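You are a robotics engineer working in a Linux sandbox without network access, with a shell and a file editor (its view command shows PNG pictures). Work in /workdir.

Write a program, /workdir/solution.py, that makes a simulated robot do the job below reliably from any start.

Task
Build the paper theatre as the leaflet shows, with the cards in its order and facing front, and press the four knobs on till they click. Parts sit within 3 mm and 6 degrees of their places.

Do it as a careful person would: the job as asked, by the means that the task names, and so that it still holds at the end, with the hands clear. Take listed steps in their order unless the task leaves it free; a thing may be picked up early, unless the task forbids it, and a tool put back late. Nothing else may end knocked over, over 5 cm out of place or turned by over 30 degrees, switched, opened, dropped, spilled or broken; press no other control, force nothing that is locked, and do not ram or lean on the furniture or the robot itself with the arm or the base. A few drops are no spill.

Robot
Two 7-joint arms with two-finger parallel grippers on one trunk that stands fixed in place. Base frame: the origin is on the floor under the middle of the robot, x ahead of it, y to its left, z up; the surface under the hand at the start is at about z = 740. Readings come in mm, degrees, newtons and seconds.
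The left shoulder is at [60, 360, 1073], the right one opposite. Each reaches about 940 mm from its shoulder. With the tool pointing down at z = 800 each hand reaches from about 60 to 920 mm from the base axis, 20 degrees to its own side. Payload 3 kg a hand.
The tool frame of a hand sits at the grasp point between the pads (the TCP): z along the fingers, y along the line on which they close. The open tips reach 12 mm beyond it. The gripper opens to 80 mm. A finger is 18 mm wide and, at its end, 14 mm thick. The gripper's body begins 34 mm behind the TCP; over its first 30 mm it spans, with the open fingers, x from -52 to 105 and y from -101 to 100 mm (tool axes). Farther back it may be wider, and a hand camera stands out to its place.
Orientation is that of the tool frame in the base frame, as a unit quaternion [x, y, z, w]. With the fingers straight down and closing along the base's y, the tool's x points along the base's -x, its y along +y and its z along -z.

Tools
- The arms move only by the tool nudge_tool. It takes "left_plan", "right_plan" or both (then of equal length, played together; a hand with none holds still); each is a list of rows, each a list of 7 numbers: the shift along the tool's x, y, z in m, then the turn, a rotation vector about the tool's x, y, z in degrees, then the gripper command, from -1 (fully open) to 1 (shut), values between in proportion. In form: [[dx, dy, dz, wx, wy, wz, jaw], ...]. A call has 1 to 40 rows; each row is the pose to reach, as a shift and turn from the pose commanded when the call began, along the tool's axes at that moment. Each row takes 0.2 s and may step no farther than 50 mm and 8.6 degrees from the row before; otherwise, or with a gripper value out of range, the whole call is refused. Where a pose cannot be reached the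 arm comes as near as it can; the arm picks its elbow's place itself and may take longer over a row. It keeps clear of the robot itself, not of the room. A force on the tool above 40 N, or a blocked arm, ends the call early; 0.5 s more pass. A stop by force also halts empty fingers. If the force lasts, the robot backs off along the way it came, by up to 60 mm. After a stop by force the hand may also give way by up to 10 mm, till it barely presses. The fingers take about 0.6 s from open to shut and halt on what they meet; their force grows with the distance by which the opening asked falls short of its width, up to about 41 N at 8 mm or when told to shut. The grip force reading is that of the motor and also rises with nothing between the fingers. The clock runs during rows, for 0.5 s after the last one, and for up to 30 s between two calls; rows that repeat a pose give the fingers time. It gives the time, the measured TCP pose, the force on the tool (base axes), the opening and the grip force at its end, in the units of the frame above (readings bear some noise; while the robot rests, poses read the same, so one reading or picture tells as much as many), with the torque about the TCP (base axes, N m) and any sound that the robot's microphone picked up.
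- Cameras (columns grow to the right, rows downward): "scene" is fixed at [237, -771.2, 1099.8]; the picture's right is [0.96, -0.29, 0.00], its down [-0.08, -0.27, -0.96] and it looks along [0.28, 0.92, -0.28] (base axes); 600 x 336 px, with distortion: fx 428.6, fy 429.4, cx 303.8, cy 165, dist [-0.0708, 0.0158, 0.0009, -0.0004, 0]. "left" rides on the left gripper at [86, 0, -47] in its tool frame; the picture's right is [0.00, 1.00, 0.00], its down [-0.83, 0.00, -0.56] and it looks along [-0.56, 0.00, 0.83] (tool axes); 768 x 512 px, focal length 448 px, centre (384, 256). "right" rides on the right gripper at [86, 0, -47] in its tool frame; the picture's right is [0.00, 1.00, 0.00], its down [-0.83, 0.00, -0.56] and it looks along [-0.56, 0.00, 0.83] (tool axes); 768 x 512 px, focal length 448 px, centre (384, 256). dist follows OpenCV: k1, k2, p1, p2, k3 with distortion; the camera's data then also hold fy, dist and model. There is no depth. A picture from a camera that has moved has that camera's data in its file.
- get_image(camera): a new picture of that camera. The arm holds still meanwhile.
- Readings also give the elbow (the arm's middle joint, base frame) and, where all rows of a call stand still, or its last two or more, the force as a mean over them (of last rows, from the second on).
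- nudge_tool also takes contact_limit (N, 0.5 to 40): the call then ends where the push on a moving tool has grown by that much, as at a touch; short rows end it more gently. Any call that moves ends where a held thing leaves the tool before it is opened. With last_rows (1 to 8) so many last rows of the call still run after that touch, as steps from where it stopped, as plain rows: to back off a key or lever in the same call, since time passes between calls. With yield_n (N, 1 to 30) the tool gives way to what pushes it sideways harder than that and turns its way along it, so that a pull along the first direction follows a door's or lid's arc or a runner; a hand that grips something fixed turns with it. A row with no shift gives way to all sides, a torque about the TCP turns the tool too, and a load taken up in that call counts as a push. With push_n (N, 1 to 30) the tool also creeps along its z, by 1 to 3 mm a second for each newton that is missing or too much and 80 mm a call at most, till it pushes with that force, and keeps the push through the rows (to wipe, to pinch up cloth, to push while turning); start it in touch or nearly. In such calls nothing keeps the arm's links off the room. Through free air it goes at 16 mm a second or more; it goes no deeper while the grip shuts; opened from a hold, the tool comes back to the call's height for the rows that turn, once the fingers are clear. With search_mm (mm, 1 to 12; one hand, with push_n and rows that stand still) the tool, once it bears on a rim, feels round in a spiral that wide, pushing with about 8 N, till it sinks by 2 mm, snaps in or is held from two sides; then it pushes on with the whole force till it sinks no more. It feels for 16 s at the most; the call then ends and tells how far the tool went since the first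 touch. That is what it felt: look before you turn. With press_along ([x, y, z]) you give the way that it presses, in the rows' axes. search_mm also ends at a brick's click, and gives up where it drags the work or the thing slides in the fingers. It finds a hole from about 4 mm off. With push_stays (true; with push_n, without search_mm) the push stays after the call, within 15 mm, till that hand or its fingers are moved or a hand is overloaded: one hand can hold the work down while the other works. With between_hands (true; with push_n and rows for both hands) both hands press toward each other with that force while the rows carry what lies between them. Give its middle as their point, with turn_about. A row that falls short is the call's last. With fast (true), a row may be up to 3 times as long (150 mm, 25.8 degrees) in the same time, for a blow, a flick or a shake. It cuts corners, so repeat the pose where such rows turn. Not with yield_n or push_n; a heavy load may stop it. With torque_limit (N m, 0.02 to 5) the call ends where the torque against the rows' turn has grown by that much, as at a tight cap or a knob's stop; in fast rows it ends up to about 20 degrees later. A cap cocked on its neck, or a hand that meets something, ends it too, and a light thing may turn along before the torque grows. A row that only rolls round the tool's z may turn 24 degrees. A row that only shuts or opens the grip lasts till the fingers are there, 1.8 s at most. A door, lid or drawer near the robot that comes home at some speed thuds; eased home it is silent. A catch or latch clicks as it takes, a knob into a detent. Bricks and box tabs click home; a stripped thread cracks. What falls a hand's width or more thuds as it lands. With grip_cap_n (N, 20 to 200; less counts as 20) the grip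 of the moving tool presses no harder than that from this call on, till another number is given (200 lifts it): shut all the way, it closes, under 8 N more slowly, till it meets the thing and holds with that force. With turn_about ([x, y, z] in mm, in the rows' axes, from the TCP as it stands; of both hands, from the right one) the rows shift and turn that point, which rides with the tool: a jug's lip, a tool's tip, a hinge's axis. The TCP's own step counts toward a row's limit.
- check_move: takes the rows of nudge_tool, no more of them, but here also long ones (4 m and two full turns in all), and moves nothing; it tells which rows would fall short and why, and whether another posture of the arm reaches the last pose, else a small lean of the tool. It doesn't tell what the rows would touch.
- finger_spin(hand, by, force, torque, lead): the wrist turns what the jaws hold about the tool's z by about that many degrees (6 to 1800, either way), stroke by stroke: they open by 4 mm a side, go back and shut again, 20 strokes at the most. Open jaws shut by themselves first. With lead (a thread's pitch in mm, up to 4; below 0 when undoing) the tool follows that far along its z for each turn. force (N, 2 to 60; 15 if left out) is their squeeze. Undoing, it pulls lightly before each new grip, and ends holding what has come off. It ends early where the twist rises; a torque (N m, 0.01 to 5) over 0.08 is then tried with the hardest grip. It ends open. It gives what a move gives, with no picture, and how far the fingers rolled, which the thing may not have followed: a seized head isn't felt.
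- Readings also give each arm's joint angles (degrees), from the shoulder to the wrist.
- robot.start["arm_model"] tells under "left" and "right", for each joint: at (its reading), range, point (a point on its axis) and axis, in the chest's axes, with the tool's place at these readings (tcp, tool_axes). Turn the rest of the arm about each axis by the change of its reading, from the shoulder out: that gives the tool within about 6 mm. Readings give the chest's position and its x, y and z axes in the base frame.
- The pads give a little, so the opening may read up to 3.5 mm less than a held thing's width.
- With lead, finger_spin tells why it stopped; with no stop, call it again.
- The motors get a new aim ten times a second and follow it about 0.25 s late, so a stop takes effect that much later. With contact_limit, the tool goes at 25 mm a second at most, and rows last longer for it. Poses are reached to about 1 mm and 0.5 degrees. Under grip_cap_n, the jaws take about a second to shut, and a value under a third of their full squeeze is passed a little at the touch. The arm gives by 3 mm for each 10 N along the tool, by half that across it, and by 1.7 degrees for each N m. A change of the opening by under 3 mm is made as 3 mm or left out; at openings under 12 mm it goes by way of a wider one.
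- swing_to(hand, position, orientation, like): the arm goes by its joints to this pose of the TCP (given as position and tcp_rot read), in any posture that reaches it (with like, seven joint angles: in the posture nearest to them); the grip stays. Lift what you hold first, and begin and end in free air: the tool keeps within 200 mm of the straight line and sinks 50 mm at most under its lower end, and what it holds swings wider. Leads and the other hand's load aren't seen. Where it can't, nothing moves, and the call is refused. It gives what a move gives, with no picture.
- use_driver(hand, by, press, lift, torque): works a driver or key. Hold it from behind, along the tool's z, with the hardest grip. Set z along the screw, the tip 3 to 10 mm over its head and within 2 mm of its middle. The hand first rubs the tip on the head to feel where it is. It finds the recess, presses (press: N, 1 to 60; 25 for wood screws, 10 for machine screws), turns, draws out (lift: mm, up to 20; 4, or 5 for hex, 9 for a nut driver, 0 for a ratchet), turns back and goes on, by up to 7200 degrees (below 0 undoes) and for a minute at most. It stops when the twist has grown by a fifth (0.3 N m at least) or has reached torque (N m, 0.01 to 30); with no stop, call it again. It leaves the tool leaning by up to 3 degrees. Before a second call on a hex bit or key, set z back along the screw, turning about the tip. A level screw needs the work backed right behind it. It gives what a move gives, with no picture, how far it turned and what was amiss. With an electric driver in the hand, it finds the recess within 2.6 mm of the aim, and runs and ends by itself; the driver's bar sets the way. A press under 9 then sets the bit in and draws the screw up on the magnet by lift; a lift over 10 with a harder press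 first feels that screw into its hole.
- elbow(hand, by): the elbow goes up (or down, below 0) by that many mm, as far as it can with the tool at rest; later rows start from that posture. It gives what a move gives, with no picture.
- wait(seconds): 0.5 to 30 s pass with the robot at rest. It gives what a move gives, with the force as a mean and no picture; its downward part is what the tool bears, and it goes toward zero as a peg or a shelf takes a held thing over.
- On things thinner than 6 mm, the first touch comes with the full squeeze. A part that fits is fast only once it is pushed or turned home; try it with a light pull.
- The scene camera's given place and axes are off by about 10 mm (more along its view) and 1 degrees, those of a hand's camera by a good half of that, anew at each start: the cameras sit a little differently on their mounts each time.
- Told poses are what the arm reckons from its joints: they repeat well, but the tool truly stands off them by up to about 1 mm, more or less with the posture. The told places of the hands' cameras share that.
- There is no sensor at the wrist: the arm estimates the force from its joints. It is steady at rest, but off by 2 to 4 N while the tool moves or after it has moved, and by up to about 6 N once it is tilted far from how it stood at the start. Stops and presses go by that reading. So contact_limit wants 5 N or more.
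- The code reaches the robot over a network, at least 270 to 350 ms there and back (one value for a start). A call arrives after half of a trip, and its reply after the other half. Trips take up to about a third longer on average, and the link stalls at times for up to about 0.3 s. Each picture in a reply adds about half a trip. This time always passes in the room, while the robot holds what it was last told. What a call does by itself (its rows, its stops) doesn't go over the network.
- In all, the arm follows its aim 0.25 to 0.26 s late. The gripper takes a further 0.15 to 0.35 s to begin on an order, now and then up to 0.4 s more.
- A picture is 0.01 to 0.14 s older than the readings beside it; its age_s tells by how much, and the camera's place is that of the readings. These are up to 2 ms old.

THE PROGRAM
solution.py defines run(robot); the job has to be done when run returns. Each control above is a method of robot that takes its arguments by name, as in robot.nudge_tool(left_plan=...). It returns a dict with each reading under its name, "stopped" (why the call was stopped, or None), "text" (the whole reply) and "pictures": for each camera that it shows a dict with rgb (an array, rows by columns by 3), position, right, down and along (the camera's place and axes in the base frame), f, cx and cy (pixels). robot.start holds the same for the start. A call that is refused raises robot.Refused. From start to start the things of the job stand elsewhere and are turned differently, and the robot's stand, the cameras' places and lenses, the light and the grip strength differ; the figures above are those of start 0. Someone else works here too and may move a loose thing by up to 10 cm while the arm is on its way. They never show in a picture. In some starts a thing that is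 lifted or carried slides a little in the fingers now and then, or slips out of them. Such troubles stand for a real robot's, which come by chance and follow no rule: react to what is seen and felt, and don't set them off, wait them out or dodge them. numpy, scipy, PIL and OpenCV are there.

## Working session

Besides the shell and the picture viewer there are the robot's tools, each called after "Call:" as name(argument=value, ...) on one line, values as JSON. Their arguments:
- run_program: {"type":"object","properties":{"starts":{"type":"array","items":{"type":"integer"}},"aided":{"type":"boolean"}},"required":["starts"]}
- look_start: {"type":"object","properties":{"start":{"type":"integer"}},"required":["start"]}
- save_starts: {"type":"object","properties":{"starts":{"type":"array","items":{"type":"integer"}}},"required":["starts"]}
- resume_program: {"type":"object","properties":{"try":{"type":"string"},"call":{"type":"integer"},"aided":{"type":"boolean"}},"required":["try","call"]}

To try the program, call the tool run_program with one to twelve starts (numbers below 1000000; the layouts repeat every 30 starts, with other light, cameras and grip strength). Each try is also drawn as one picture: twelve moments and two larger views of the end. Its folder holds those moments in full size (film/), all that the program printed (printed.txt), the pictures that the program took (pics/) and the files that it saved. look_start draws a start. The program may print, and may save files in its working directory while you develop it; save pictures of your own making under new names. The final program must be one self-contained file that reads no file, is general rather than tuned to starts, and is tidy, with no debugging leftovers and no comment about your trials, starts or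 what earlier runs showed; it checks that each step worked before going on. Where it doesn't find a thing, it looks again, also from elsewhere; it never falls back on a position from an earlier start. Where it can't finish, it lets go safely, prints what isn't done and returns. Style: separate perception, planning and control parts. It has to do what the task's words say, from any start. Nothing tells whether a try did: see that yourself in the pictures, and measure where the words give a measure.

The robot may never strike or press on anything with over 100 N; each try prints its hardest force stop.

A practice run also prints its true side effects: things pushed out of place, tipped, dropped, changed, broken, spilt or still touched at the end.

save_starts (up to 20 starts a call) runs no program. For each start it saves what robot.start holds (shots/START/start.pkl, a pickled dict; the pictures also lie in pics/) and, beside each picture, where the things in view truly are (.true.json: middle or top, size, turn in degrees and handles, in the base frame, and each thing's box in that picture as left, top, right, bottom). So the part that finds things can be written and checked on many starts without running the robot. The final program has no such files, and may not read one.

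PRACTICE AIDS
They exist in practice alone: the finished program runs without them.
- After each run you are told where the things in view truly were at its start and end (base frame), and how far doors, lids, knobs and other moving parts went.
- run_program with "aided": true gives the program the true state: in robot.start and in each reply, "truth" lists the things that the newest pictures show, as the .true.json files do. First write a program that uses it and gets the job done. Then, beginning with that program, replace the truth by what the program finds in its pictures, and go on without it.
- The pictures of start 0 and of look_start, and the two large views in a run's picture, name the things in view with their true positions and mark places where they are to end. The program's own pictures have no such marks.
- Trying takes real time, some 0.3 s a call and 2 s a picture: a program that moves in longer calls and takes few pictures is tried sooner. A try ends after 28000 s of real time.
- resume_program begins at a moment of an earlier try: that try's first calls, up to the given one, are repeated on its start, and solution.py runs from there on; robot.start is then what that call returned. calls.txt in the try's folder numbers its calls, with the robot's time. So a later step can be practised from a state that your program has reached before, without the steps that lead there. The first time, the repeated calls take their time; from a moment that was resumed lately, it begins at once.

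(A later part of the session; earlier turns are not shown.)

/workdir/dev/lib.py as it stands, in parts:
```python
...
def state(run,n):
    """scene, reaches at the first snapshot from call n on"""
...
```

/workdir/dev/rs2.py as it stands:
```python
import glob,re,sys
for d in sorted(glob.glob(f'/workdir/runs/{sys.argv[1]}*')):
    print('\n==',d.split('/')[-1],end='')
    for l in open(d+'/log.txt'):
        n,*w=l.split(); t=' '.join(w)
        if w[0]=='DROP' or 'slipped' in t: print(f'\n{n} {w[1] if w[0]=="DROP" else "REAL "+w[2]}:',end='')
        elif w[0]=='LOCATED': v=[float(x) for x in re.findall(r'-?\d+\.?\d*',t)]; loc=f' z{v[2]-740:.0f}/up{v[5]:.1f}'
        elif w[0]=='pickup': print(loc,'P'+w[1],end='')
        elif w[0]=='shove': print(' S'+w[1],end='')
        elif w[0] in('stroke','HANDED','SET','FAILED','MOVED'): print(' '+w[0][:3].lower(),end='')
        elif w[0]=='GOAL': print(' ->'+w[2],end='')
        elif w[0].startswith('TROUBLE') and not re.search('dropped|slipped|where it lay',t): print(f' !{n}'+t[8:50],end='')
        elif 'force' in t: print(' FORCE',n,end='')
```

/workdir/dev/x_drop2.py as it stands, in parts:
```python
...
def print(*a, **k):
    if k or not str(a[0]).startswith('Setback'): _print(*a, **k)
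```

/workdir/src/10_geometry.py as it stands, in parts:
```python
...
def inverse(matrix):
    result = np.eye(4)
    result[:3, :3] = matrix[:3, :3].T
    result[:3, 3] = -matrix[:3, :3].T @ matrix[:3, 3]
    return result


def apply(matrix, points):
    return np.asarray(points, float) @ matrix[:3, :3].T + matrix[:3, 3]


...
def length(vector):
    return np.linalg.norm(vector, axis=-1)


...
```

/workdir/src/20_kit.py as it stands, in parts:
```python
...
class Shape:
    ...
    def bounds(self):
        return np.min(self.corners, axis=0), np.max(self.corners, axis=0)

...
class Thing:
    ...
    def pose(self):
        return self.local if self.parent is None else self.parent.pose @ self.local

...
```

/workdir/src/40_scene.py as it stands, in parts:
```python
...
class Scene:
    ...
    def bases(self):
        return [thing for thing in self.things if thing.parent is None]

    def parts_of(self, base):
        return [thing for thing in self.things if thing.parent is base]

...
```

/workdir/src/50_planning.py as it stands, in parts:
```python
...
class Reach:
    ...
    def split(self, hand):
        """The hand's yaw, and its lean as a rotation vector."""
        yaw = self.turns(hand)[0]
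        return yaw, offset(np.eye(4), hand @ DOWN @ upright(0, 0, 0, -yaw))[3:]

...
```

```bash
cd /workdir; cat src/65_site.py src/68_fitting.py src/70_handler.py src/80_job.py src/90_dev.py
```

```text
# Hand poses from which the left camera overlooks the table: x, y, z, yaw and pitch. The right one mirrors them.
OVERLOOKS = [(560, 30, 1130, 0, 15), (670, 220, 1120, 0, 15), (500, 220, 1130, 0, 20)]
MORE_OVERLOOKS = [(700, 60, 1100, -20, 15), (640, 380, 1120, 0, 20), (430, 330, 1110, 0, 25), (430, 60, 1110, -20, 25)]


class Site:
    """The two arms at the table. Moves them about, and keeps the scene up to date with what their cameras show."""

    def __init__(self, robot):
        self.arms = {side: Arm(robot, side) for side in ("left", "right")}
        self.reaches = {side: arm.reach for side, arm in self.arms.items()}
        self.scene = Scene()

    def park(self, but=None):
        for arm in self.arms.values():
            if arm is not but:
                arm.park(self.scene.headroom())

    def go(self, arm, target, *loose):
        """Takes an arm to a pose or to above it, once the other one is out of the way."""
        self.park(but=arm)
        arm.travel(target, self.scene.headroom(*loose))

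    def look_from(self, arm, hand):
        self.go(arm, hand)
        return arm.look()

    def overlook(self, arm, spots):
        sign = arm.reach.sign
        return [self.look_from(arm, hand_pose(x, sign * y, z, sign * yaw, pitch)) for x, y, z, yaw, pitch in spots]

    def survey(self):
        """Calibrates the cameras, and finds and names all things of the kit."""
        scene, views = self.scene, []
        for arm in self.arms.values():
            views += self.calibrate(arm)
        for arm in (None, *reversed(self.arms.values())):
            fresh = self.overlook(arm, OVERLOOKS + MORE_OVERLOOKS) if arm and scene.missing() else views
            for kind in scene.missing():
                scene.discover(kind, fresh)
        if scene.missing():
            raise Trouble("not found: " + ", ".join(scene.missing()))
        scene.stake_out(views)
        for name in ("card rack", "figure stand"):
            if not self.inspect(scene[name], self.arms.values(), scene.name_parts):
                raise Trouble(f"cannot tell the parts on the {name} apart")

    def calibrate(self, arm):
        """Calibrates an arm's camera by looking at the stage from several sides. Returns the views."""
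        scene, views, sightings = self.scene, [], []
        for spots, turn in ((OVERLOOKS, 0), (MORE_OVERLOOKS, -20), (OVERLOOKS, 15)):
            views = self.overlook(arm, spots)
            sightings += [(view.told, scene.sight_stage(view)) for view in views]
            for yaw, pitch in ((-5, -10), (55, -5), (105, 0), (150, 15)) if "stage" not in scene.missing() else ():
                hand = looking_at(scene["stage"].pose[:3, 3] + (0, 0, 35), 320, -arm.reach.sign * (yaw + turn), pitch)
                if arm.reach.strain(hand) < 0.7:
                    views.append(self.look_from(arm, hand))
                    sightings.append((views[-1].told, scene.sight_stage(views[-1])))
            place = arm.eye.calibrate([sighting for sighting in sightings if sighting[1] is not None])
            if place is not None:
                scene["stage"].local = place
                return views
        raise Trouble(f"the {arm.side} camera does not show the stage well enough")

    def inspect(self, base, arms, check=None):
        """Looks at a thing from one side after another. Tells whether a view shows it and passes the check."""
        distance = 260 if check and base.kind == "figure stand" else 400
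        for sides in (FACING, FACING if check and base.kind != "stage" else ASKANCE):
            options = [(arm, hand) for arm in arms for hand in viewpoints(self.scene, arm.reach, base, distance, sides)]
            for arm, hand in sorted(options, key=lambda option: length(offset(option[0].aim, option[1])))[:3]:
                view = self.look_from(arm, hand)
                if self.scene.follow(view, base) and (check is None or check(view, base)):
                    return True
        return False

    def watch(self, arm, base):
        """Looks at a thing on the table. Returns the view, or None where something was not at its known place."""
        view = arm.look()
        steady = True
        for thing in [base] + self.scene.strays(view, base):
            before = thing.pose
            found = self.scene.follow(view, thing)
            if not found and not self.inspect(thing, [arm]):
                raise Trouble(f"cannot make out the {thing.name}")
            steady = steady and found and length(offset(before, thing.pose)) < 8
            log("   MOVED", thing.name, found, offset(before, thing.pose), level=3 * steady)  # DEV
        return view if steady else None


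class Fitting:
    """Brings the part in a hand home: to its seat on the stage, or back to the one on its stand."""

    NUDGES = ((0, 0), (0, 0), (0, 0.8), (0, -0.8), (0.8, 0), (-0.8, 0))     # where to aim in one try after another
    HOPS = ((1.2, 0), (-1.2, 0), (0, 1), (0, -1), (2.4, 0), (-2.4, 0))       # along the hand's axes

    def __init__(self, site, arm, base, seat):
        self.site, self.scene, self.arm, self.base, self.seat = site, site.scene, arm, base, seat
        self.part, self.way = arm.load, HANDLING[arm.load.kind]
        self.nudge = np.eye(4)
        self.seen_elsewhere = False     # the part does not stand out here, but it did against another background
        self.enter = {"card": self.slide_in, "roof": self.put_over, "knob": self.press_on}.get(self.part.kind, self.slot_in)
        if base.kind != "stage":
            self.way = self.way._replace(entry=max(0, base.shape.bounds[1][2] - seat[2, 3]), release=0)
            self.enter = self.put_over if self.part.kind == "knob" else self.slot_in

    @property
    def place(self):
        return self.base.pose @ self.seat @ self.nudge

    @property
    def height(self):
        return offset(self.place, self.part.pose)[2]

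    def run(self):
        """Ends with the part in its seat, still between the fingers."""
        for x, y in self.NUDGES:
            self.nudge, self.seen_elsewhere = pose((x, y, 0)), False
            self.line_up()
            if self.enter():
                self.arm.load = None
                self.scene.install(self.part, self.base, self.seat)
                return
            log("   FAILED", self.part.name, self.arm.look() and "")  # DEV
            if self.height > self.way.entry + 3:
                self.hang_lower()
            self.arm.glide(raised(self.arm.aim, max(5, self.way.entry + 10 - self.height)), step=8)
        raise Trouble(f"the {self.part.name} does not go in")

    def look(self):
        """Finds the seat and the part anew. Returns the view, or None where either was not where it was thought."""
        view = self.site.watch(self.arm, self.base)
        if view is None:
            return None
        before = self.arm.pads.local
        if not self.scene.find_in_hand(view, self.arm.pads) and not self.seen_elsewhere:
            self.seen_elsewhere = self.scene.find_in_hand(self.site.look_from(self.arm, self.arm.rest), self.arm.pads)
            if not self.seen_elsewhere:
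                raise Trouble(f"cannot make out the {self.part.name} in the fingers")
            return None
        log("   at", offset(self.place, self.part.pose))  # DEV
        return view if length(offset(before, self.arm.pads.local)) < 5 else None

    def line_up(self):
        """Ends with the part closely above the way into its seat."""
        arm, entry = self.arm, self.way.entry
        aside = pose((0, -4 * (self.part.kind == "wall"), 0))       # a wall passes the posts on its way down
        for _ in range(6):
            hand = arm.bringing(raised(self.place, self.way.release))
            if arm.reach.strain(hand) > 1.15 or crowding(hand, self.way.opening, self.scene.obstacles(self.part)) > 1.6:
                raise Trouble(f"the hand cannot get to the place of the {self.part.name} with this grasp")
            hand = arm.bringing(raised(self.place @ aside, entry + 40))
            loose = self.enter == self.slide_in and all(part.kind != "card" for part in self.scene.parts_of(self.base))
            self.site.go(arm, stepping_back(self.scene, arm.reach, hand) if loose else hand)
            view = self.look()
            if view:
                if loose:
                    self.scene.gauge_walls(view)
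                arm.glide(arm.bringing(raised(self.place @ aside, entry + 35)), step=10)
                if arm.creep(arm.bringing(raised(self.place @ aside, entry + 22)), arm.bringing(raised(self.place, entry + 9))):
                    self.hang_lower()
                elif self.look():
                    return
        raise Trouble(f"the {self.base.name} does not stay in its place")

    def hang_lower(self):
        """The part touched too soon. Unless a new look shows why, it has slid down in the fingers."""
        log("   EARLY touch", self.height)  # DEV
        if self.look() and self.height > self.way.entry + 3:
            pads = self.arm.pads
            pads.local = pads.seat = inverse(self.arm.hand.pose) @ raised(pads.pose, self.way.entry - self.height)

    def lower(self, *ways, limit=7):
        """Lowers the part through poses relative to its place, till it is there or touches. Returns its height."""
        self.arm.creep(*[self.arm.bringing(self.place @ way) for way in ways], limit=limit)
        log("   lowered", offset(self.place, self.part.pose), self.arm.force, bool(self.arm.reply["stopped"]), _extra(self.arm.reply))  # DEV
        return self.height

    def ground(self, view):
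        """The part touches a rim of known height. That settles its distance from the camera, which pictures tell poorly."""
        corners = apply(self.part.pose, self.part.shape.corners)
        lowest = corners[corners[:, 2] < corners[:, 2].min() + 0.5]
        ray = unit(min(lowest - view.pose[:3, 3], key=length))
        shift = ray * np.clip((self.place[2, 3] + self.way.entry - lowest[:, 2].min()) / ray[2], -2.5, 2.5)
        self.arm.pads.local = inverse(view.hand) @ pose(shift) @ self.arm.pads.pose
        log("   grounded", shift)  # DEV

    def slot_in(self):
        """A flat part goes into a slot. If it lands on the rim, it is lined up anew and rubbed across the slot."""
        slant, swing = (0.0, 0.9) if self.part.kind == "figure" else (1.2, 1.2)
        slant = pose(turn=(0, slant * np.sign(self.place[:3, 0] @ self.arm.aim[:3, 0]), 0))
        self.lower(raised(slant, self.way.entry + 3.5), slant)
        for x in (0, 0, 1.2, -1.2):
            view = 3.5 <= self.height <= self.way.entry + 3 and self.look()
            if not view:
                break
            self.ground(view)
            rim = [pose((x, 0, self.height + 0.7)) @ slant]
            rim += [pose((x, 0, self.height + 98.3), (angle, 0, 0)) @ raised(slant, -100) for angle in (0, -swing, swing, 0)]
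            self.arm.move(*[self.arm.bringing(self.place @ way) for way in rim], step=1.5, turn_step=0.25)
            log("   rubbed", offset(self.place, self.part.pose), self.arm.force, bool(self.arm.reply["stopped"]))  # DEV
            self.lower(pose((x, 0, 0)) @ slant)
        return self.height < 3.5

    def slide_in(self):
        """A card goes down its grooves. Where the walls lean together, it enters corner first and spreads them."""
        left, right = sorted(apply(wall.local, (0, -4, 112))[0] for wall in self.scene.walls())
        ways = [((left + right) / 2, 3, 0)]
        if right - left < 128:
            ways = [(right - 64.3, 6, 2.5), (right - 64.3, -0.3, 2.5), (left + 64.6, -0.3, 2.5), (left + 64.3, -3, 0)]
        ways = [pose((x, 0, self.way.entry + z), (0, tilt, 0)) for x, z, tilt in ways + [(0, -8, 0)]]
        return self.lower(*ways, pose((0, 0, self.way.release)), limit=9) < self.way.release + 3

    def put_over(self):
        """A part with holes goes over the posts. If it lands on them, it hops about till it finds the way."""
        rim = self.way.entry
        self.lower(pose((0, 0, rim + 3)), pose(), limit=8)
        axes = self.place[:3, :3].T @ self.arm.aim[:3, :2]
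        for hop in self.HOPS:
            if not max(3, rim - 3.5) < self.height < rim + 3:
                break
            self.arm.move(raised(self.arm.aim, 2.5), step=2)
            self.nudge = pose(axes @ hop * (1, 1, 0))
            self.lower(*[pose((0, 0, self.height))] * 2, pose(), limit=8)
        return self.height < 3

    def press_on(self):
        """A knob goes over its post and is pressed till it clicks."""
        clicks = self.arm.clicks
        self.put_over()
        for limit in (24, 34):
            if self.height < self.way.entry - 3.5 and (self.arm.clicks == clicks or limit == 24):
                self.lower(pose((0, 0, -0.42 * limit)), limit=limit)
        return self.arm.clicks > clicks


class Handler:
    """Takes parts from their seats, carries them, and lets go of them."""

    def __init__(self, site):
        self.site, self.scene = site, site.scene

    def seize(self, arm, part, grasp):
        """Closes the fingers on a part where it stands. Returns False where things turn out to stand elsewhere."""
        way, base = HANDLING[part.kind], part.parent or part
        arm.opening = OPEN
        self.site.go(arm, raised(part.pose @ grasp, 70))
        if not self.site.watch(arm, base):
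            return False
        arm.opening = way.opening
        arm.approach(raised(part.pose @ grasp, part.shape.bounds[1][2] - way.point[2] + 25))
        view = self.site.watch(arm, base)
        if not view:
            return False
        if part in self.scene.parts_of(base):
            self.scene.focus(view, part)
            log("   focus", round(support(view, self.scene.things, part), 2), offset(part.seat, part.local))  # DEV
        if not arm.creep(part.pose @ grasp):
            arm.grip(0)
        log("   gripped", arm.width, arm.reply[arm.side + "_grip_force"], arm.force, offset(part.pose @ grasp, arm.pose))  # DEV
        if abs(arm.width - way.width) > 1.5:
            arm.withdraw(way.opening, self.scene.headroom())
            raise Lost(part, "is not where it was") if part in self.scene.things else Trouble("the fingers missed the post")
        return True

    def drag(self, slide):
        """Slides the stage or a stand over the table."""
        arm, base = self.site.arms[slide.side], slide.part.parent
        log("SLIDE", base.name, slide.part.name, slide.side, round(slide.cost, 2), offset(slide.way[0], slide.way[-1]))  # DEV
        if self.seize(arm, slide.part, slide.grasp):
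            hold, start = inverse(base.pose) @ arm.aim, base.pose @ inverse(slide.way[0])
            arm.creep(*[start @ place @ hold for place in slide.way[1:]], limit=15)
            log("   dragged", arm.force, bool(arm.reply["stopped"]))  # DEV
            base.local = levelled(arm.aim @ inverse(hold), TABLE)
            self.let_go(arm, slide.part)
            self.site.watch(arm, base)
            log("   off by", offset(start @ slide.way[-1], base.pose))  # DEV

    def transfer(self, plan):
        """Takes a part from its stand to its seat on the stage."""
        arm, part = self.site.arms[plan.side], plan.part
        log("PICK", part.name, plan.side, round(plan.cost, 2), offset(DOWN, plan.grasp))  # DEV
        if self.seize(arm, part, plan.grasp):
            self.lift(arm, part, plan.grasp)
            self.deliver(arm, self.scene["stage"], plan.seat)

    def lift(self, arm, part, grasp):
        flat = part.kind != "knob"      # the fingers centre a part, and leave it free only between their faces
        miss = offset(arm.pose, part.pose @ grasp) * (flat, 0, 1, 0, flat, 0)
        self.scene.vacate(part)
        arm.hold(part, grasp @ inverse(pose(miss[:3], miss[3:])))
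        arm.glide(raised(arm.aim, 20), step=5)

    def deliver(self, arm, base, seat):
        """Brings the part in a hand to a seat, and makes sure that it sits there, if need be from other sides."""
        part = arm.load
        Fitting(self.site, arm, base, seat).run()
        self.let_go(arm, part)
        view = arm.look()
        if not (self.scene.follow(view, base) and self.scene.is_seated(view, part)):
            if not self.site.inspect(base, self.site.arms.values(), lambda view, _: self.scene.is_seated(view, part)):
                raise Lost(part, "is not in its place")

    def let_go(self, arm, part):
        way = HANDLING[part.kind]
        arm.withdraw(max(way.opening, min(arm.width + 12, OPEN)), self.scene.headroom())

    def put_back(self, arm):
        """Brings the part in a hand to an empty seat on its stand, if there is a way."""
        seats = [(base, seat) for base, seat in free_seats(self.scene, arm.load) if base is arm.load.home]
        goal = plan_goal(self.scene, arm.reach, arm.load, arm.grasp, seats)
        log("TROUBLE, putting back", round(goal.cost, 2))  # DEV
        if goal.base is not None:
            self.deliver(arm, goal.base, goal.seat)

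    def set_down(self, arm):
        """Puts the part in a hand on a free spot of the table. It is loose from then on."""
        part = arm.load
        for place in free_spots(self.scene, arm.reach, part, arm.grasp):
            self.site.go(arm, arm.bringing(place))
            arm.touch_down(*[arm.bringing(raised(place, height)) for height in (4, -6)])
            log("   SET DOWN", place[:3, 3], place[2, :3], offset(place, part.pose), arm.force)  # DEV
            if part.pose[2, 3] < place[2, 3] + 12:
                break
        else:
            raise Trouble(f"there is no place to set the {part.name} down")
        arm.load = None
        self.scene.lose(part)
        self.let_go(arm, part)


# ======================================================================================================================
# The job
# ======================================================================================================================

AWKWARD = 2.2                       # from this cost of a transfer on, it is worth sliding something into a better place
PATIENCE = 11                       # so many setbacks are put up with


class Builder:
    """Works through the leaflet's steps."""

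    def __init__(self, robot):
        self.site = Site(robot)
        self.scene = self.site.scene
        self.handler = Handler(self.site)
        self.setbacks = 0

    @contextlib.contextmanager
    def attempt(self):
        """Takes note of what goes wrong in a step."""
        try:
            yield
        except Trouble as trouble:
            print(f"Setback: {trouble}.")
            log("TROUBLE", trouble)  # DEV
            self.setbacks += trouble.weight
            if isinstance(trouble, Lost):
                self.scene.lose(trouble.part)

    def advance(self, steps):
        """Does the next thing: brings a part to its seat, or makes room for that."""
        plan = plan_transfer(self.scene, self.site.reaches, steps[0])
        slide = plan.cost > AWKWARD and plan_slide(self.scene, self.site.reaches, steps, plan)
        if slide:
            self.handler.drag(slide)
        elif plan.cost < IMPOSSIBLE:
            self.handler.transfer(plan)
        else:
            raise Stuck(f"no arm can bring the {plan.part.name} to its place")

    def build(self):
        self.site.survey()
        for _ in range(60):
            steps = open_steps(self.scene)
            if not steps or self.setbacks > PATIENCE or any(arm.load for arm in self.site.arms.values()):
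                return
            _snapshot(self)  # DEV
            with self.attempt():
                if self.scene.lost:
                    Rescue(self.handler, self.scene.lost[0]).run()
                else:
                    self.advance(steps)
            self.free_hands()

    def free_hands(self):
        """Lets go of whatever the hands still hold."""
        for arm in self.site.arms.values():
            for get_rid in (self.handler.put_back, self.handler.set_down):
                with self.attempt():
                    if arm.load is not None:
                        arm.park(self.scene.headroom())
                        get_rid(arm)
            with self.attempt():
                if arm.load is None and not arm.opening:
                    arm.withdraw(min(arm.width + 18, OPEN), self.scene.headroom())

    def undone(self):
        steps = building_steps() if "stage" in self.scene.missing() else open_steps(self.scene)
        return [name for step in steps for name, _ in step]


def run(robot):
    builder = Builder(robot)
    with builder.attempt():
        builder.build()
    builder.free_hands()
    with builder.attempt():
        builder.site.park()
    print("Not done: " + ", ".join(builder.undone()) if builder.undone() else "The theatre is built.")


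# ---- development only: records the robot's replies
import pickle as _pickle, time as _time
class _Rec:
    def __init__(s, robot):
        s._r = robot; s.start = robot.start; s.Refused = robot.Refused; s._f = open('rec.pkl', 'wb'); s._n = 0
        s._dump('start', {}, robot.start)
    def _dump(s, name, kw, r):
        r = dict(r); r['pictures'] = {k: {**p, 'rgb': cv2.imencode('.png', np.asarray(p['rgb'], np.uint8))[1]} for k, p in r.get('pictures', {}).items()}
        _pickle.dump((name, kw, r), s._f); s._f.flush()
    def __getattr__(s, name):
        def call(**kw):
            r = getattr(s._r, name)(**kw); s._n += 1; s._dump(name, kw, r); _LOG['n'] = s._n
            return r
        return call
_LOG = {'n': 0}
def log(*a, level=0):
    if level <= 1: print(f"[{_LOG['n']}]", *a, flush=True, file=_LOG.setdefault('f', None) or _LOG.__setitem__('f', open('log.txt', 'w')) or _LOG['f'])
def _extra(r):
    return {k: v for k, v in r.items() if not k.startswith(('left', 'right', 'chest', 'stopped', 'text', 'time', 'truth', 'pictures'))}
def _snapshot(b):
    T = b.scene.things
    st = {'things': [(t.kind, t.name, T.index(t.parent) if t.parent in T else None, t.local, t.seat) for t in T],
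          'arms': {k: (a.bias, a.eye.correction, a.aim, a.opening) for k, a in b.site.arms.items()}, 'field': b.scene.field, 'leaflet': b.scene.leaflet.local,
          'lost': [(t.kind, t.name, None, t.local, t.seat) for t in b.scene.lost]}
    _pickle.dump(st, open(f"state_{_LOG['n']}.pkl", 'wb'))
def _restore(b, st):
    proto = {t.kind: t for k in Scene.BASES for t in stocked(k)}
    n0 = len(st['things']); st['things'] += st.get('lost', [])
    T = [Thing(k, figure_shape(FIGURE_PROFILES[n]) if k == 'figure' else proto[k].shape, l, None, n) for k, n, p, l, s in st['things']]
    for t, (k, n, p, l, s) in zip(T, st['things']): t.parent = None if p is None else T[p]; t.seat = s
    b.scene.things, b.scene.lost = T[:n0], T[n0:]
    for t in T: t.home = next((b.scene[k] for k in STANDS if STANDS[k].part == t.kind), None)
    b.scene.field, b.scene.leaflet = st['field'], Thing('leaflet', leaflet_shape(), st['leaflet'])
    for k, a in b.site.arms.items(): a.bias, a.eye.correction, a.aim, a.opening = st['arms'][k]; a.bias = np.zeros(3) if isinstance(a.bias, list) else a.bias
_look = Arm.look
def _look2(arm):
    view = _look(arm); S = _LOG.get('site')
    if S is not None and S.scene.leaflet is not None:
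        T = S.scene.things
        st = {'things': [(t.kind, t.name, T.index(t.parent) if t.parent in T else None if t.parent is None else -1, t.local, t.seat) for t in T],
              'eye': arm.eye.correction, 'pads': (arm.pads.local, arm.pads.seat), 'width': arm.width, 'side': arm.side, 'n': _LOG['n']}
        with open(_LOG.get('looks', 'looks.pkl'), 'ab') as f: _pickle.dump(st, f)
    return view
Arm.look = _look2
_site_init = Site.__init__
def _site_init2(s, robot): _site_init(s, robot); _LOG['site'] = s
Site.__init__ = _site_init2
_run = run
def run(robot):
    np.set_printoptions(precision=2, suppress=True, linewidth=200)
    t = _time.time()
    _run(_Rec(robot))
    print('real', round(_time.time() - t), 'cpu', round(_time.process_time()))
```

```bash
cd /workdir; cat src/60_control.py; cat dev/t44.py dev/x_drop2.py dev/x_lost.py dev/lib.py
```

```text
# ======================================================================================================================
# Control
# ======================================================================================================================


class Trouble(Exception):
    """A step did not work."""

    weight = 1


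class Stuck(Trouble):
    """There seems to be no way on."""

    weight = 6


class Lost(Trouble):
    """The place of a part is no longer known."""

    def __init__(self, part, reason):
        super().__init__(f"the {part.name} {reason}")
        self.part = part


class Arm:
    """One arm with its gripper and its camera."""

    POSTURE = [-30, -30, 0, 150, 0, 60, -30]    # the joints' angles at rest, with the elbow up

    def __init__(self, robot, side):
        self.robot, self.side = robot, side
        self.reach = Reach(side, robot.start)
        self.eye = Eye()
        self.reply = robot.start
        self.bias = np.zeros(3)     # from the reading of the tool's place to where the camera's place puts it
        self.aim = self.pose
        self.opening = self.width
        self.hand = Thing("hand", Shape(), self.pose)
        self.pads = Thing("pads", Shape(), parent=self.hand)
        self.load = None
        self.clicks = 0
        self.rest = hand_pose(380, self.reach.sign * 560, 1060)

    @property
    def pose(self):
        turn = Rotation.from_quat(self.reply[self.side + "_tcp_rot"]).as_rotvec(degrees=True)
        return pose(self.reply[self.side + "_position"] + self.bias, turn)

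    @property
    def width(self):
        return self.reply[self.side + "_width"]

    @property
    def force(self):
        return np.array(self.reply[self.side + "_contact_force"])

    @property
    def holding(self):
        return self.load is not None and self.width > 0.35 * HANDLING[self.load.kind].width

    @property
    def grasp(self):
        """The tool's pose in its load."""
        return inverse(self.pads.local @ self.load.local)

    def hold(self, part, grasp):
        """The part goes with the hand from now on."""
        self.load, self.pads.local, self.pads.seat = part, pose(), pose()
        part.parent, part.local = self.pads, inverse(grasp)

    def look(self):
        picture = self.robot.get_image(camera=self.side)["pictures"][self.side]
        view = View(picture, self.eye, self.width)
        self.bias = self.bias + (view.hand[:3, 3] - self.pose[:3, 3]) / 2
        self.aim = between(self.aim, view.hand, 0.6)
        self.hand.local = view.hand
        return view

    def bringing(self, place):
        """The pose of the hand that has its load at this place."""
        return place @ self.grasp

    def _send(self, poses, **options):
        jaw = float(np.clip(1 - 2 * self.opening / OPEN, -1, 1))
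        rows = []
        for hand in poses:
            step = offset(self.aim, hand)
            if rows and length(step[3:] - rows[-1][3:6]) > 90:
                step[3:] -= 360 * unit(step[3:])
            rows.append([*(step[:3] / 1000).tolist(), *step[3:].tolist(), jaw])
        return self._command(poses, self.robot.nudge_tool, **{self.side + "_plan": rows}, **options)

    def _command(self, poses, control, **arguments):
        try:
            self.reply = control(**arguments)
        except self.robot.Refused as refusal:
            raise Trouble(f"a move was refused: {refusal}") from refusal
        stop = self.reply["stopped"]
        self.hand.local = self.pose
        self.aim = poses[-1] if not stop else self._nearest_on([self.aim] + poses) if "row's line" in stop else self.pose
        self.clicks += any(sound in str(self.reply.get("heard")) for sound in ("snap", "click"))
        log("   !!", stop, self.reply.get("heard"), self.width, level=3 * (not self.reply.get("heard") and (not stop or "row's line" in stop)))  # DEV
        if self.load is not None and not self.holding:
            part, self.load = self.load, None
            raise Lost(part, "slipped out of the fingers")
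        return stop

    def play(self, poses, **options):
        """Goes through the poses, one row each. Returns why the arm was stopped, or None."""
        for first in range(0, len(poses), 40):
            stop = self._send(poses[first:first + 40], **options)
            if not stop and length(offset(self.aim, self.pose)) > 3 and length(self.force) < 8:
                log("   LAG", offset(self.aim, self.pose))  # DEV
                stop = self._send([self.aim] * 6)       # near its full stretch the arm lags behind
            if stop:
                return stop
            if length(offset(self.aim, self.pose)) > 15:
                self.aim = self.pose
                return "the arm fell short"
        return None

    def _nearest_on(self, poses):
        """The pose on the way through these poses that is nearest to the hand."""
        way = [between(start, end, share) for start, end in zip(poses, poses[1:]) for share in np.linspace(0, 1, 26)]
        reached = self.pose[:3, 3]
        return min(way, key=lambda hand: length(hand[:3, 3] - reached))

    def move(self, *targets, step=40.0, turn_step=7.0, **options):
        """Goes straight from target to target. Returns why the arm was stopped, or None."""
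        poses = []
        for start, end in zip((self.aim,) + targets, targets):
            poses += poses[-1:] * (step > 10) + self.reach.path(start, end, step, turn_step)
        return self.play(poses, **options)

    def glide(self, *targets, **options):
        """A move through free air. Its end tells how the commanded pose really lies."""
        stop = self.move(*targets, **options)
        if stop:
            raise Trouble(f"the {self.side} arm did not get there: {stop}")
        if length(offset(self.aim, self.pose)) > 2:
            self.aim = self.pose

    def creep(self, *targets, limit=10.0):
        """A slow move that ends at a touch. Returns why the arm was stopped, or None."""
        return self.move(*targets, step=5.0, turn_step=2.0, contact_limit=limit)

    def above(self, hand, height):
        """The pose, raised as far as it takes to bring the hand and its load above the height."""
        points = list(hand_corners(round(self.opening)).reshape(-1, 3))
        if self.load is not None:
            points += list(apply(inverse(self.grasp), self.load.shape.corners))
        return raised(hand, max(0.0, height - apply(hand, points)[:, 2].min()))

    def travel(self, target, height):
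        """Goes up to the height and across, to the target or to above it."""
        ends = [self.above(end, height) for end in (self.aim, target)]
        sag = max(self.above(hand, height - 8)[2, 3] - hand[2, 3] for hand in self.reach.path(*ends, 200, 10))
        stops = [raised(high, sag) for high, end in zip(ends, (self.aim, ends[1])) if high[2, 3] + sag > end[2, 3] + 2]
        pace = {} if self.load is None else {"step": 30.0, "turn_step": 6.0}
        self.glide(*stops, ends[1], **pace)

    def park(self, height):
        """Goes out of the way. If the arm has wound itself into an odd posture, it unwinds there."""
        if length(offset(self.aim, self.rest)) > 20:
            self.travel(self.rest, height)
            joints = self.side + "_joint angles"
            if abs(np.subtract(self.reply[joints], self.POSTURE)).max() > 50:
                log("   UNWIND", self.side, np.array(self.reply[joints]))  # DEV
                self._command([self.rest], self.robot.swing_to, hand=self.side, position=self.rest[:3, 3].tolist(),
                              orientation=Rotation.from_matrix(self.rest[:3, :3]).as_quat().tolist(), like=self.POSTURE)
                log("   unwound", np.array(self.reply[joints]), offset(self.aim, self.pose))  # DEV

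    def approach(self, *targets):
        """A slow move among the things on the table, on which nothing should be touched."""
        if self.creep(*targets):
            raise Trouble(f"the {self.side} hand touched something on its way")

    def touch_down(self, *targets):
        """A slow move, very slow between the last two targets. After a touch, the hand eases off upwards."""
        last = [between(*targets[-2:], share) for share in np.linspace(0, 1, 8)]
        if self.creep(*targets[:-2], *last, limit=7):
            self.move(raised(self.aim, 0.5))

    def grip(self, opening):
        self.opening = opening
        self.play([self.aim])

    def withdraw(self, opening, height):
        """Opens the fingers and takes them straight up, to above the height."""
        self.grip(opening)
        self.glide(self.above(raised(self.aim, 70), height), step=20)



from lib import *
for a in sys.argv[1:]:
    run,n=a.split(':'); sc,R=state(run,int(n)); part=sc.lost[0]; t=time.time(); print(a,part.name,part.pose[:3,2],end=' '); plan_pickup(sc,R,part) or plan_shove(sc,R,part); print('   %.0fs'%(time.time()-t))


# pretend slips in the normal order of the build
_RATE = dict(figure=0.35, wall=0.0, card=0.45, roof=0.4, knob=0.3)
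_lift0 = Handler.lift
def _lift(H, arm, part, grasp):
    _lift0(H, arm, part, grasp)
    sc = H.scene; rng = _LOG.setdefault('rng', np.random.default_rng(int(sc['stage'].pose[0, 3] * 100)))
    if getattr(part, '_dropped', 0) or rng.random() > _RATE[part.kind]: return
    part._dropped = 1; _LOG['b'].setbacks = 0
    if rng.random() < 0.6: arm.glide(raised(arm.aim, rng.uniform(30, 110)))
    else:
        shift = (sc['stage'].pose[:3, 3] - arm.aim[:3, 3]) * (1, 1, 0) * rng.uniform(0.05, 0.95)
        H.site.go(arm, pose(shift) @ arm.aim @ upright(0, 0, 0, rng.uniform(-15, 15)))
    arm.load = None; arm.grip(arm.width + 10); log('DROP', part.name)
    raise Lost(part, 'was dropped')
Handler.lift = _lift
_adv0 = Builder.advance
def _adv(b, steps): _LOG['b'] = b; _adv0(b, steps)
Builder.advance = _adv
_print = print
def print(*a, **k):
    if k or not str(a[0]).startswith('Setback'): _print(*a, **k)


# resume just after a real slip-out, from the state saved before that PICK; ends once the part is on the stage
_survey0 = Site.survey
def _survey(s):
    _survey0(s)
    if not s.scene.lost:
        plan = plan_transfer(s.scene, s.reaches, open_steps(s.scene)[0]); arm = s.arms[plan.side]
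        if arm.width > 1: raise Stuck('no slip this time')
        for a in s.arms.values(): a.aim = a.pose; a.opening = 0 if a.width < 1 else a.width
        plan.part.parent, plan.part.local = None, arm.pose @ inverse(plan.grasp); s.scene.lose(plan.part)
    s.scene._part = s.scene.lost[0]
Site.survey = _survey
_adv0 = Builder.advance
def _adv(b, steps):
    if b.scene._part.parent is b.scene['stage'] or getattr(b, '_done', 0): b.setbacks = 99
    else: b._done = 1; _adv0(b, steps)
Builder.advance = _adv
import glob,json,pickle,sys,time,os
os.environ.setdefault('OPENBLAS_NUM_THREADS','1')
for _f in sorted(glob.glob('/workdir/src/[1-8]*.py')): exec(compile(open(_f).read(),_f,'exec'))
from scipy.spatial.transform import Rotation as Rot
def reading(d,h):
    M=np.eye(4); M[:3,:3]=Rot.from_quat(d[h+'_tcp_rot']).as_matrix(); M[:3,3]=d[h+'_position']; return M
def truth(s):
    th={}
    for c in ['scene','left','right']:
        for t in json.load(open(f'/workdir/shots/{s%30}/pics/000_{c}.true.json'))['things']: th[(t['name'],tuple(t['centre']))]=t
    L=list(th.values()); g=lambda n:[t for t in L if t['name']==n]
    P=lambda t,z=740:upright(t['centre'][0],t['centre'][1],z,t['yaw'])
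    o={'stage':P(g('theatre stage')[0]),'roof':P(g('theatre roof')[0])}
    o['card rack']=P(g('mountain card')[0])@pose((0,-42,0))
    w=g('side wall'); c=(np.array(w[0]['centre'])+w[1]['centre'])/2; o['wall stand']=upright(c[0],c[1],740,w[0]['yaw'])
    o['figure stand']=P(g('tree figure')[0])@pose((-55,0,0))
    o['knob strip']=P(g('roof knob')[0])@pose((67.5,0,0))
    return o
def overlay(view,things,world,sc=2,rot=True):
    im=cv2.resize(np.clip(view.rgb,0,255).astype(np.uint8)[:,:,::-1],None,fx=sc,fy=sc,interpolation=cv2.INTER_CUBIC)
    for t in things:
        tr=Trace(view,t,world).search(2.5)
        ok=((np.abs(tr.places)<1)&(tr.strengths>0.1)).any(1)
        for q,o in zip(tr.pixels,ok): cv2.circle(im,tuple(np.round((q+.5)*sc-.5).astype(int)),1,(255,0,0) if o else (0,0,255),-1)
    return cv2.rotate(im,cv2.ROTATE_180) if rot else im
np.set_printoptions(precision=2,suppress=True,linewidth=200)
def load(run):
    f=open(glob.glob(f'/workdir/runs/{run}')[0]+'/rec.pkl','rb'); out=[]
    while True:
        try: n,kw,r=pickle.load(f)
        except Exception: break
        out.append((n,kw,r))
    return out
def decode(p):
    return {**p,'rgb':cv2.imdecode(p['rgb'],1)}
def views_of(run):
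    rec=load(run); eyes={'left':Eye(),'right':Eye()}; last=rec[0][2]; out=[]
    for i,(n,kw,r) in enumerate(rec):
        if 'left_position' in r: last=r
        if n=='get_image':
            h=kw['camera']; v=View(decode(r['pictures'][h]),eyes[h],last[h+'_width']); v.side=h; v.n=i; v.truth=r.get('truth'); out.append(v)
    return out
def montage(ims,cols,out='/tmp/m.png',sc=1):
    ims=[cv2.resize(i,None,fx=sc,fy=sc,interpolation=cv2.INTER_AREA) for i in ims]
    h=max(i.shape[0] for i in ims);w=max(i.shape[1] for i in ims); rows=(len(ims)+cols-1)//cols
    M=np.zeros((rows*h,cols*w,3),np.uint8)
    for k,i in enumerate(ims): M[k//cols*h:k//cols*h+i.shape[0],k%cols*w:k%cols*w+i.shape[1]]=i
    cv2.imwrite(out,M)
LEVEL=[int(os.environ.get('LV',0))]
_LOG={'n':0}
def log(*a,level=0):
    if level<=LEVEL[0]: print(f"[{_LOG['n']}]",*a)
def cal_views(run):
    V=views_of(run); import re
    for l in open(glob.glob(f'/workdir/runs/{run}')[0]+'/log.txt'):
        m=re.search(r'calibrated (\w+) \[(.*?)\]',l)
        if m:
            c=np.array(m[2].split(),float)
            for v in V:
                if v.side==m[1]: v.eye.correction=pose(c[:3],c[3:])
    return {v.n:v for v in V}
def rect(v,P,xs,ys,sc,grid=10):
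    X=np.arange(xs[0],xs[1],1/sc); Y=np.arange(ys[1],ys[0],-1/sc)
    g=np.stack(np.broadcast_arrays(X[None],Y[:,None],0.0),-1)
    im=v.sample(v.project(apply(P,g)),cv2.INTER_CUBIC).clip(0,255).astype(np.uint8)[:,:,::-1].copy()
    for x in range(int(np.ceil(xs[0]/grid))*grid,int(xs[1]),grid):
        for y in range(int(np.ceil(ys[0]/grid))*grid,int(ys[1]),grid): cv2.circle(im,(round((x-xs[0])*sc),round((ys[1]-y)*sc)),1,(255,0,0),-1)
    return im
def on_plane(v,px,z):
    p=np.array([767,511])-np.array(px,float); r=np.column_stack([(p-v.centre)/v.focal,np.ones(len(p))])@v.pose[:3,:3].T
    return v.pose[:3,3]+r*((z-v.pose[2,3])/r[:,2:])

def looks(run):
    f=open(f'/workdir/runs/{run}/looks.pkl','rb'); out={}
    while True:
        try: st=pickle.load(f)
        except Exception: return out
        out[st['n']]=st
def situation(rec,st):
    """scene, view and pads as they were at a look"""
    eye=Eye(); eye.correction=st['eye']; r=rec[st['n']][2]; v=View(decode(r['pictures'][st['side']]),eye,st['width']); v.truth=r.get('truth')
    hand=Thing('hand',Shape(),v.hand); pads=Thing('pads',Shape(),parent=hand); pads.local,pads.seat=st['pads']
    proto={t.kind:t for k in Scene.BASES for t in stocked(k)}; sc=Scene()
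    T=sc.things=[Thing(k,figure_shape(FIGURE_PROFILES[n]) if n in FIGURE_PROFILES else proto[k].shape,l,None,n) for k,n,p,l,s in st['things']]
    for t,(k,n,p,l,s) in zip(T,st['things']): t.parent=None if p is None else pads if p<0 else T[p]; t.seat=s
    for k,S in STANDS.items():
        for pl in S.places if S.slot else []:
            if all(length(p.seat[:2,3]-pl[:2])>1 for p in sc.parts_of(sc[k])): sc[k].shape.rectangle(*pl[:2],S.size[2],*S.slot,hole=True)
    return sc,v,pads
def state(run,n):
    """scene, reaches at the first snapshot from call n on"""
    d=glob.glob(f'/workdir/runs/{run}')[0]; n=min(k for k in (int(f.split('_')[-1][:-4]) for f in glob.glob(d+'/state_*')) if k>=n)
    st=pickle.load(open(f'{d}/state_{n}.pkl','rb')); sc=Scene(); proto={t.kind:t for k in Scene.BASES for t in stocked(k)}; A=st['things']+st.get('lost',[])
    T=[Thing(k,figure_shape(FIGURE_PROFILES[m]) if k=='figure' else proto[k].shape,l,None,m) for k,m,p,l,s in A]
    for t,(k,m,p,l,s) in zip(T,A): t.parent=None if p is None else T[p]; t.seat=s
    sc.things,sc.lost=T[:len(st['things'])],T[len(st['things']):]; sc.field,sc.leaflet=st['field'],Thing('leaflet',leaflet_shape(),st['leaflet'])
    for t in T: t.home=next((sc[k] for k in STANDS if STANDS[k].part==t.kind),None)
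    start=pickle.load(open(d+'/rec.pkl','rb'))[2]
    return sc,{s:Reach(s,start) for s in OTHER}
```

```bash
cd /workdir/dev; cat > /tmp/a.py <<'E'
from lib import *
for a in sys.argv[1:]:
    run,n=a.split(':'); sc,R=state(run,int(n)); part=sc.lost[0]
    m=apply(part.pose,part.shape.middle)
    print(a,part.name,'mid',m,'up',part.pose[2,:3],'in stage',apply(inverse(sc['stage'].pose),m),'on stage:',[p.name for p in sc.parts_of(sc['stage'])][-3:])
    for b in sc.bases():
        l=apply(inverse(b.pose),m); d=length(np.maximum(abs(l[:2])-b.shape.bounds[1][:2],0))
        if d<60: print('     near',b.name,round(d))
E
PYTHONPATH=. python3 /tmp/a.py 032_start1:530 032_start10:63 032_start15:79 032_start8:114 027_start9:100 032_start11:490; python3 rs2.py 032 2>/dev/null | head -50 || true; cd ..; python3 dev/rs2.py 032 | cut -c1-200
```

```text
== 032_start1
[44] house: z2/up-0.0 P11.16 ->None set z2/up-0.0 P7.25 han ![128]the other hand did not get hold of the hou ![129] putting back 10.0 set z2/up-0.0 P5.08 han ->stage
[241] tree:
[321] sky: fai
[370] cloud:
[512] knob: z8/up-1.0 Pinf S10.0 ![530]no hand can get at the knob where it lies z9/up-1.0 Pinf S10.0 ![546]no hand can get at the knob where it lies
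== 032_start10
[46] house: z3/up-0.0 Pinf S10.0 ![63]no hand can get at the house where it lies z2/up-0.0 Pinf S10.0 ![79]no hand can get at the house where it lies
== 032_start11
[155] cloud: z98/up0.6 P1.77 ->card
[282] lake: z56/up0.4 P2.28 ->card
[402] knob: z15/up-1.0 Pinf S0.0
[466] knob: z133/up-1.0 Pinf S0.0 z123/up0.0 Pinf S0.25 z122/up0.0 Pinf S0.18 z122/up0.0 Pinf S0.04 z123/up0.0 Pinf S0.17 z123/up0.1 Pinf S0.0 z123/up0.1 Pinf S0.0 z123/up0.1 Pinf S0.0 z122/up0.1 Pinf S0.0 z126/up0.3 Pinf S0.0 z127/up0.4 Pinf S0.0
== 032_start15
[61] boat: z20/up0.0 Pinf S10.0 ![79]no hand can get at the boat where it lies z21/up0.0 Pinf S10.0 ![95]no hand can get at the boat where it lies
== 032_start5
[43] house: z29/up0.1 P4.0 han ->stage
[120] boat: z41/up1.0 P2.8 ->stage fai mov fai mov ![197]the hand cannot get to the place of the bo ![197] putting back 1.11 mov
[283] sky:
[324] cloud:
[373] mountain: z39/up0.6 P4.44 ->card
[445] hill:
[535] roof: z91/up0.4 P1.52 ->stage
[610] knob:
== 032_start6
[60] boat:
[172] cloud: z83/up0.0 P4.84 ->card
[325] meadow: z18/up-0.0 Pinf S2.13 z18/up0.0 P7.35 ![370]the fingers did not get round the meadow z18/up0.0 P7.35 han ->stage mov ![439]the curtain is not where it was z11/up-0.2 Pinf S0.0 FORCE [459] z11/up-0.2 Pinf S0.0 z11/up-0.2 Pinf S0.0 z11/up-0.2 Pinf S0.0 z11/up-0.2 Pinf S0.0 z10/up-0.2 P7.36 han ->stage
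[652] knob: z9/up1.0 P0.73 ->stage
[699] knob:
[754] knob:
== 032_start7
[92] boat: z8/up-0.2 Pinf S0.0 z3/up0.0 Pinf S0.0 z3/up0.0 P10.86 ->None set z4/up0.1 P7.1 han ->figure
[411] roof: mov FORCE [465] FORCE [481]
[513] knob: z9/up0.0 P4.99 ->None
[539] REAL knob: z8/up-0.0 P4.91 ->None set z10/up1.0 P1.45 ->stage
== 032_start8
[44] tree:
[98] house: z20/up0.0 Pinf S10.0 ![114]no hand can get at the house where it lies z20/up-0.0 Pinf S10.0 ![130]no hand can get at the house where it lies
== 032_start1
[44] house: z2/up-0.0 P11.16 ->None set z2/up-0.0 P7.25 han ![128]the other hand did not get hold of the hou ![129] putting back 10.0 set z2/up-0.0 P5.08 han ->stage
[241] tree:
[321] sky: fai
[370] cloud:
[512] knob: z8/up-1.0 Pinf S10.0 ![530]no hand can get at the knob where it lies z9/up-1.0 Pinf S10.0 ![546]no hand can get at the knob where it lies
== 032_start10
[46] house: z3/up-0.0 Pinf S10.0 ![63]no hand can get at the house where it lies z2/up-0.0 Pinf S10.0 ![79]no hand can get at the house where it lies
== 032_start11
[155] cloud: z98/up0.6 P1.77 ->card
[282] lake: z56/up0.4 P2.28 ->card
[402] knob: z15/up-1.0 Pinf S0.0
[466] knob: z133/up-1.0 Pinf S0.0 z123/up0.0 Pinf S0.25 z122/up0.0 Pinf S0.18 z122/up0.0 Pinf S0.04 z123/up0.0 Pinf S0.17 z123/up0.1 Pinf S0.0 z123/up0.1 Pinf S0.0 z123/up0.1 Pinf S0.0 z122/up0.1 Pinf
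== 032_start15
[61] boat: z20/up0.0 Pinf S10.0 ![79]no hand can get at the boat where it lies z21/up0.0 Pinf S10.0 ![95]no hand can get at the boat where it lies
== 032_start5
[43] house: z29/up0.1 P4.0 han ->stage
[120] boat: z41/up1.0 P2.8 ->stage fai mov fai mov ![197]the hand cannot get to the place of the bo ![197] putting back 1.11 mov
[283] sky:
[324] cloud:
[373] mountain: z39/up0.6 P4.44 ->card
[445] hill:
[535] roof: z91/up0.4 P1.52 ->stage
[610] knob:
== 032_start6
[60] boat:
[172] cloud: z83/up0.0 P4.84 ->card
[325] meadow: z18/up-0.0 Pinf S2.13 z18/up0.0 P7.35 ![370]the fingers did not get round the meadow z18/up0.0 P7.35 han ->stage mov ![439]the curtain is not where it was z11/up-0.2 Pinf S0.0 FORCE [459
[652] knob: z9/up1.0 P0.73 ->stage
[699] knob:
[754] knob:
== 032_start7
[92] boat: z8/up-0.2 Pinf S0.0 z3/up0.0 Pinf S0.0 z3/up0.0 P10.86 ->None set z4/up0.1 P7.1 han ->figure
[411] roof: mov FORCE [465] FORCE [481]
[513] knob: z9/up0.0 P4.99 ->None
[539] REAL knob: z8/up-0.0 P4.91 ->None set z10/up1.0 P1.45 ->stage
== 032_start8
[44] tree:
[98] house: z20/up0.0 Pinf S10.0 ![114]no hand can get at the house where it lies z20/up-0.0 Pinf S10.0 ![130]no hand can get at the house where it liesTraceback (most recent call last):
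  File "/tmp/a.py", line 1, in <module>
    from lib import *
  File "/workdir/dev/lib.py", line 3, in <module>
    for _f in sorted(glob.glob('/workdir/src/[1-8]*.py')): exec(compile(open(_f).read(),_f,'exec'))
                                                           ~~~~^^^^^^^^^^^^^^^^^^^^^^^^^^^^^^^^^^^^
  File "/workdir/src/10_geometry.py", line 12, in <module>
    import cv2
ModuleNotFoundError: No module named 'cv2'
```

```bash
cd /workdir/dev; cp /tmp/a.py t46.py; python3 t46.py 032_start1:530 032_start10:63 032_start15:79 032_start8:114 027_start9:100 032_start11:490; cd ..; grep -n "\[46[0-9]\]\|\[48[0-2]\]" runs/032_start7/log.txt | cut -c1-250
```

```text
032_start1:530 knob mid [754.76 -46.37 749.  ] up [ 0. -0. -1.] in stage [-81.45  93.44   9.15] on stage: ['tree', 'sky', 'cloud']
     near stage 13
     near wall stand 25
032_start10:63 house mid [458.6  117.62 742.05] up [-0.  1. -0.] in stage [-115.18   51.95    1.83] on stage: []
     near stage 25
     near figure stand 56
032_start15:79 boat mid [594.13  10.43 760.05] up [0. 1. 0.] in stage [38.11 68.63 20.09] on stage: ['house']
     near stage 0
     near figure stand 45
032_start8:114 house mid [528.35 -60.87 760.05] up [0. 1. 0.] in stage [-83.43  36.19  20.11] on stage: ['tree']
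     near stage 0
     near figure stand 44
027_start9:100 knob mid [ 434.19 -161.69  867.8 ] up [-0. -0.  1.] in stage [ 162.21 -187.4   127.95] on stage: []
     near knob strip 0
032_start11:490 knob mid [ 650.77 -124.82  862.67] up [1. 0. 0.] in stage [-45.8   -6.24 122.7 ] on stage: ['cloud', 'lake', 'knob']
     near stage 0
328:[460]    follow stage 0.81 [ 0.26  0.24 -0.29  0.08 -0.05  0.01]
329:[460]    in hand [8.5  0.89] [-0.39 -0.13 -0.6   0.08  0.    0.  ] | alt [8.5  0.89] [-0.48 -0.53  0.01]
330:[460]    at [ 0.22 -0.6  52.07  0.16  0.28  0.26]
331:[463]    follow stage 0.74 [ 0.13 -0.27 -0.28 -0.01 -0.04  0.01]
332:[463]       then 0.77 [ 0.23 -0.14 -0.38  0.15 -0.08  0.04]
333:[463]    in hand [8.5  0.89] [-0.45 -0.14 -0.52  0.08 -0.02 -0.  ] | alt [8.5  0.89] [-0.46 -0.53 -0.03]
334:[463]    at [-0.06  0.07 18.94 -0.11 -0.07 -0.28]
335:[464]    lowered [ 0.66 -0.06  0.69 -0.12 -0.07  0.19] [-2.5 -2.6  3.9] False {}
336:[465]    !! stopped in row 3 (left hand): the force on the tool changed by as much as was asked; the commanded pose now lies on the row's line, as far along as the tool got snap 16.3
337:[465]    lowered [ 0.92 -0.39 -1.71  0.02 -0.25  0.1 ] [-4.  -2.6  3. ] True {'heard': 'snap'}
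338:[468]    follow stage 0.77 [ 0.03 -0.18 -0.48  0.03 -0.   -0.16]
339:[468]       then 0.83 [ 0.04 -0.09 -0.4   0.06 -0.01 -0.2 ]
340:[468]    VERIFY knob 0.79 [ 0.36 -0.13  0.45 -0.31  0.11  0.  ]
341:[468] PICK knob left 0.0 [  0.   0. -15.   0.   0.   0.]
349:[480]    follow stage 0.82 [-0.1  -0.28 -0.24 -0.04  0.04  0.04]
350:[480]    in hand [7.82 0.84] [-0.29 -0.09  0.24 -0.01 -0.07  0.  ] | alt [8.15 0.88] [-0.79  0.62 -0.09]
351:[480]    at [ 0.9   0.21 18.94  0.08  0.14 -0.15]
352:[481]    !! stopped in row 5 (left hand): the force on the tool changed by as much as was asked; the commanded pose now lies on the row's line, as far along as the tool got snap 16.3
353:[481]    lowered [-0.21  0.13  0.96 -0.14 -0.15  0.35] [-1.7 -1.4 -1.3] True {'heard': 'snap'}
354:[482]    lowered [ 0.54  0.18 -1.84 -0.07 -0.24  0.19] [-7.2  1.6 14.7] False {}
```

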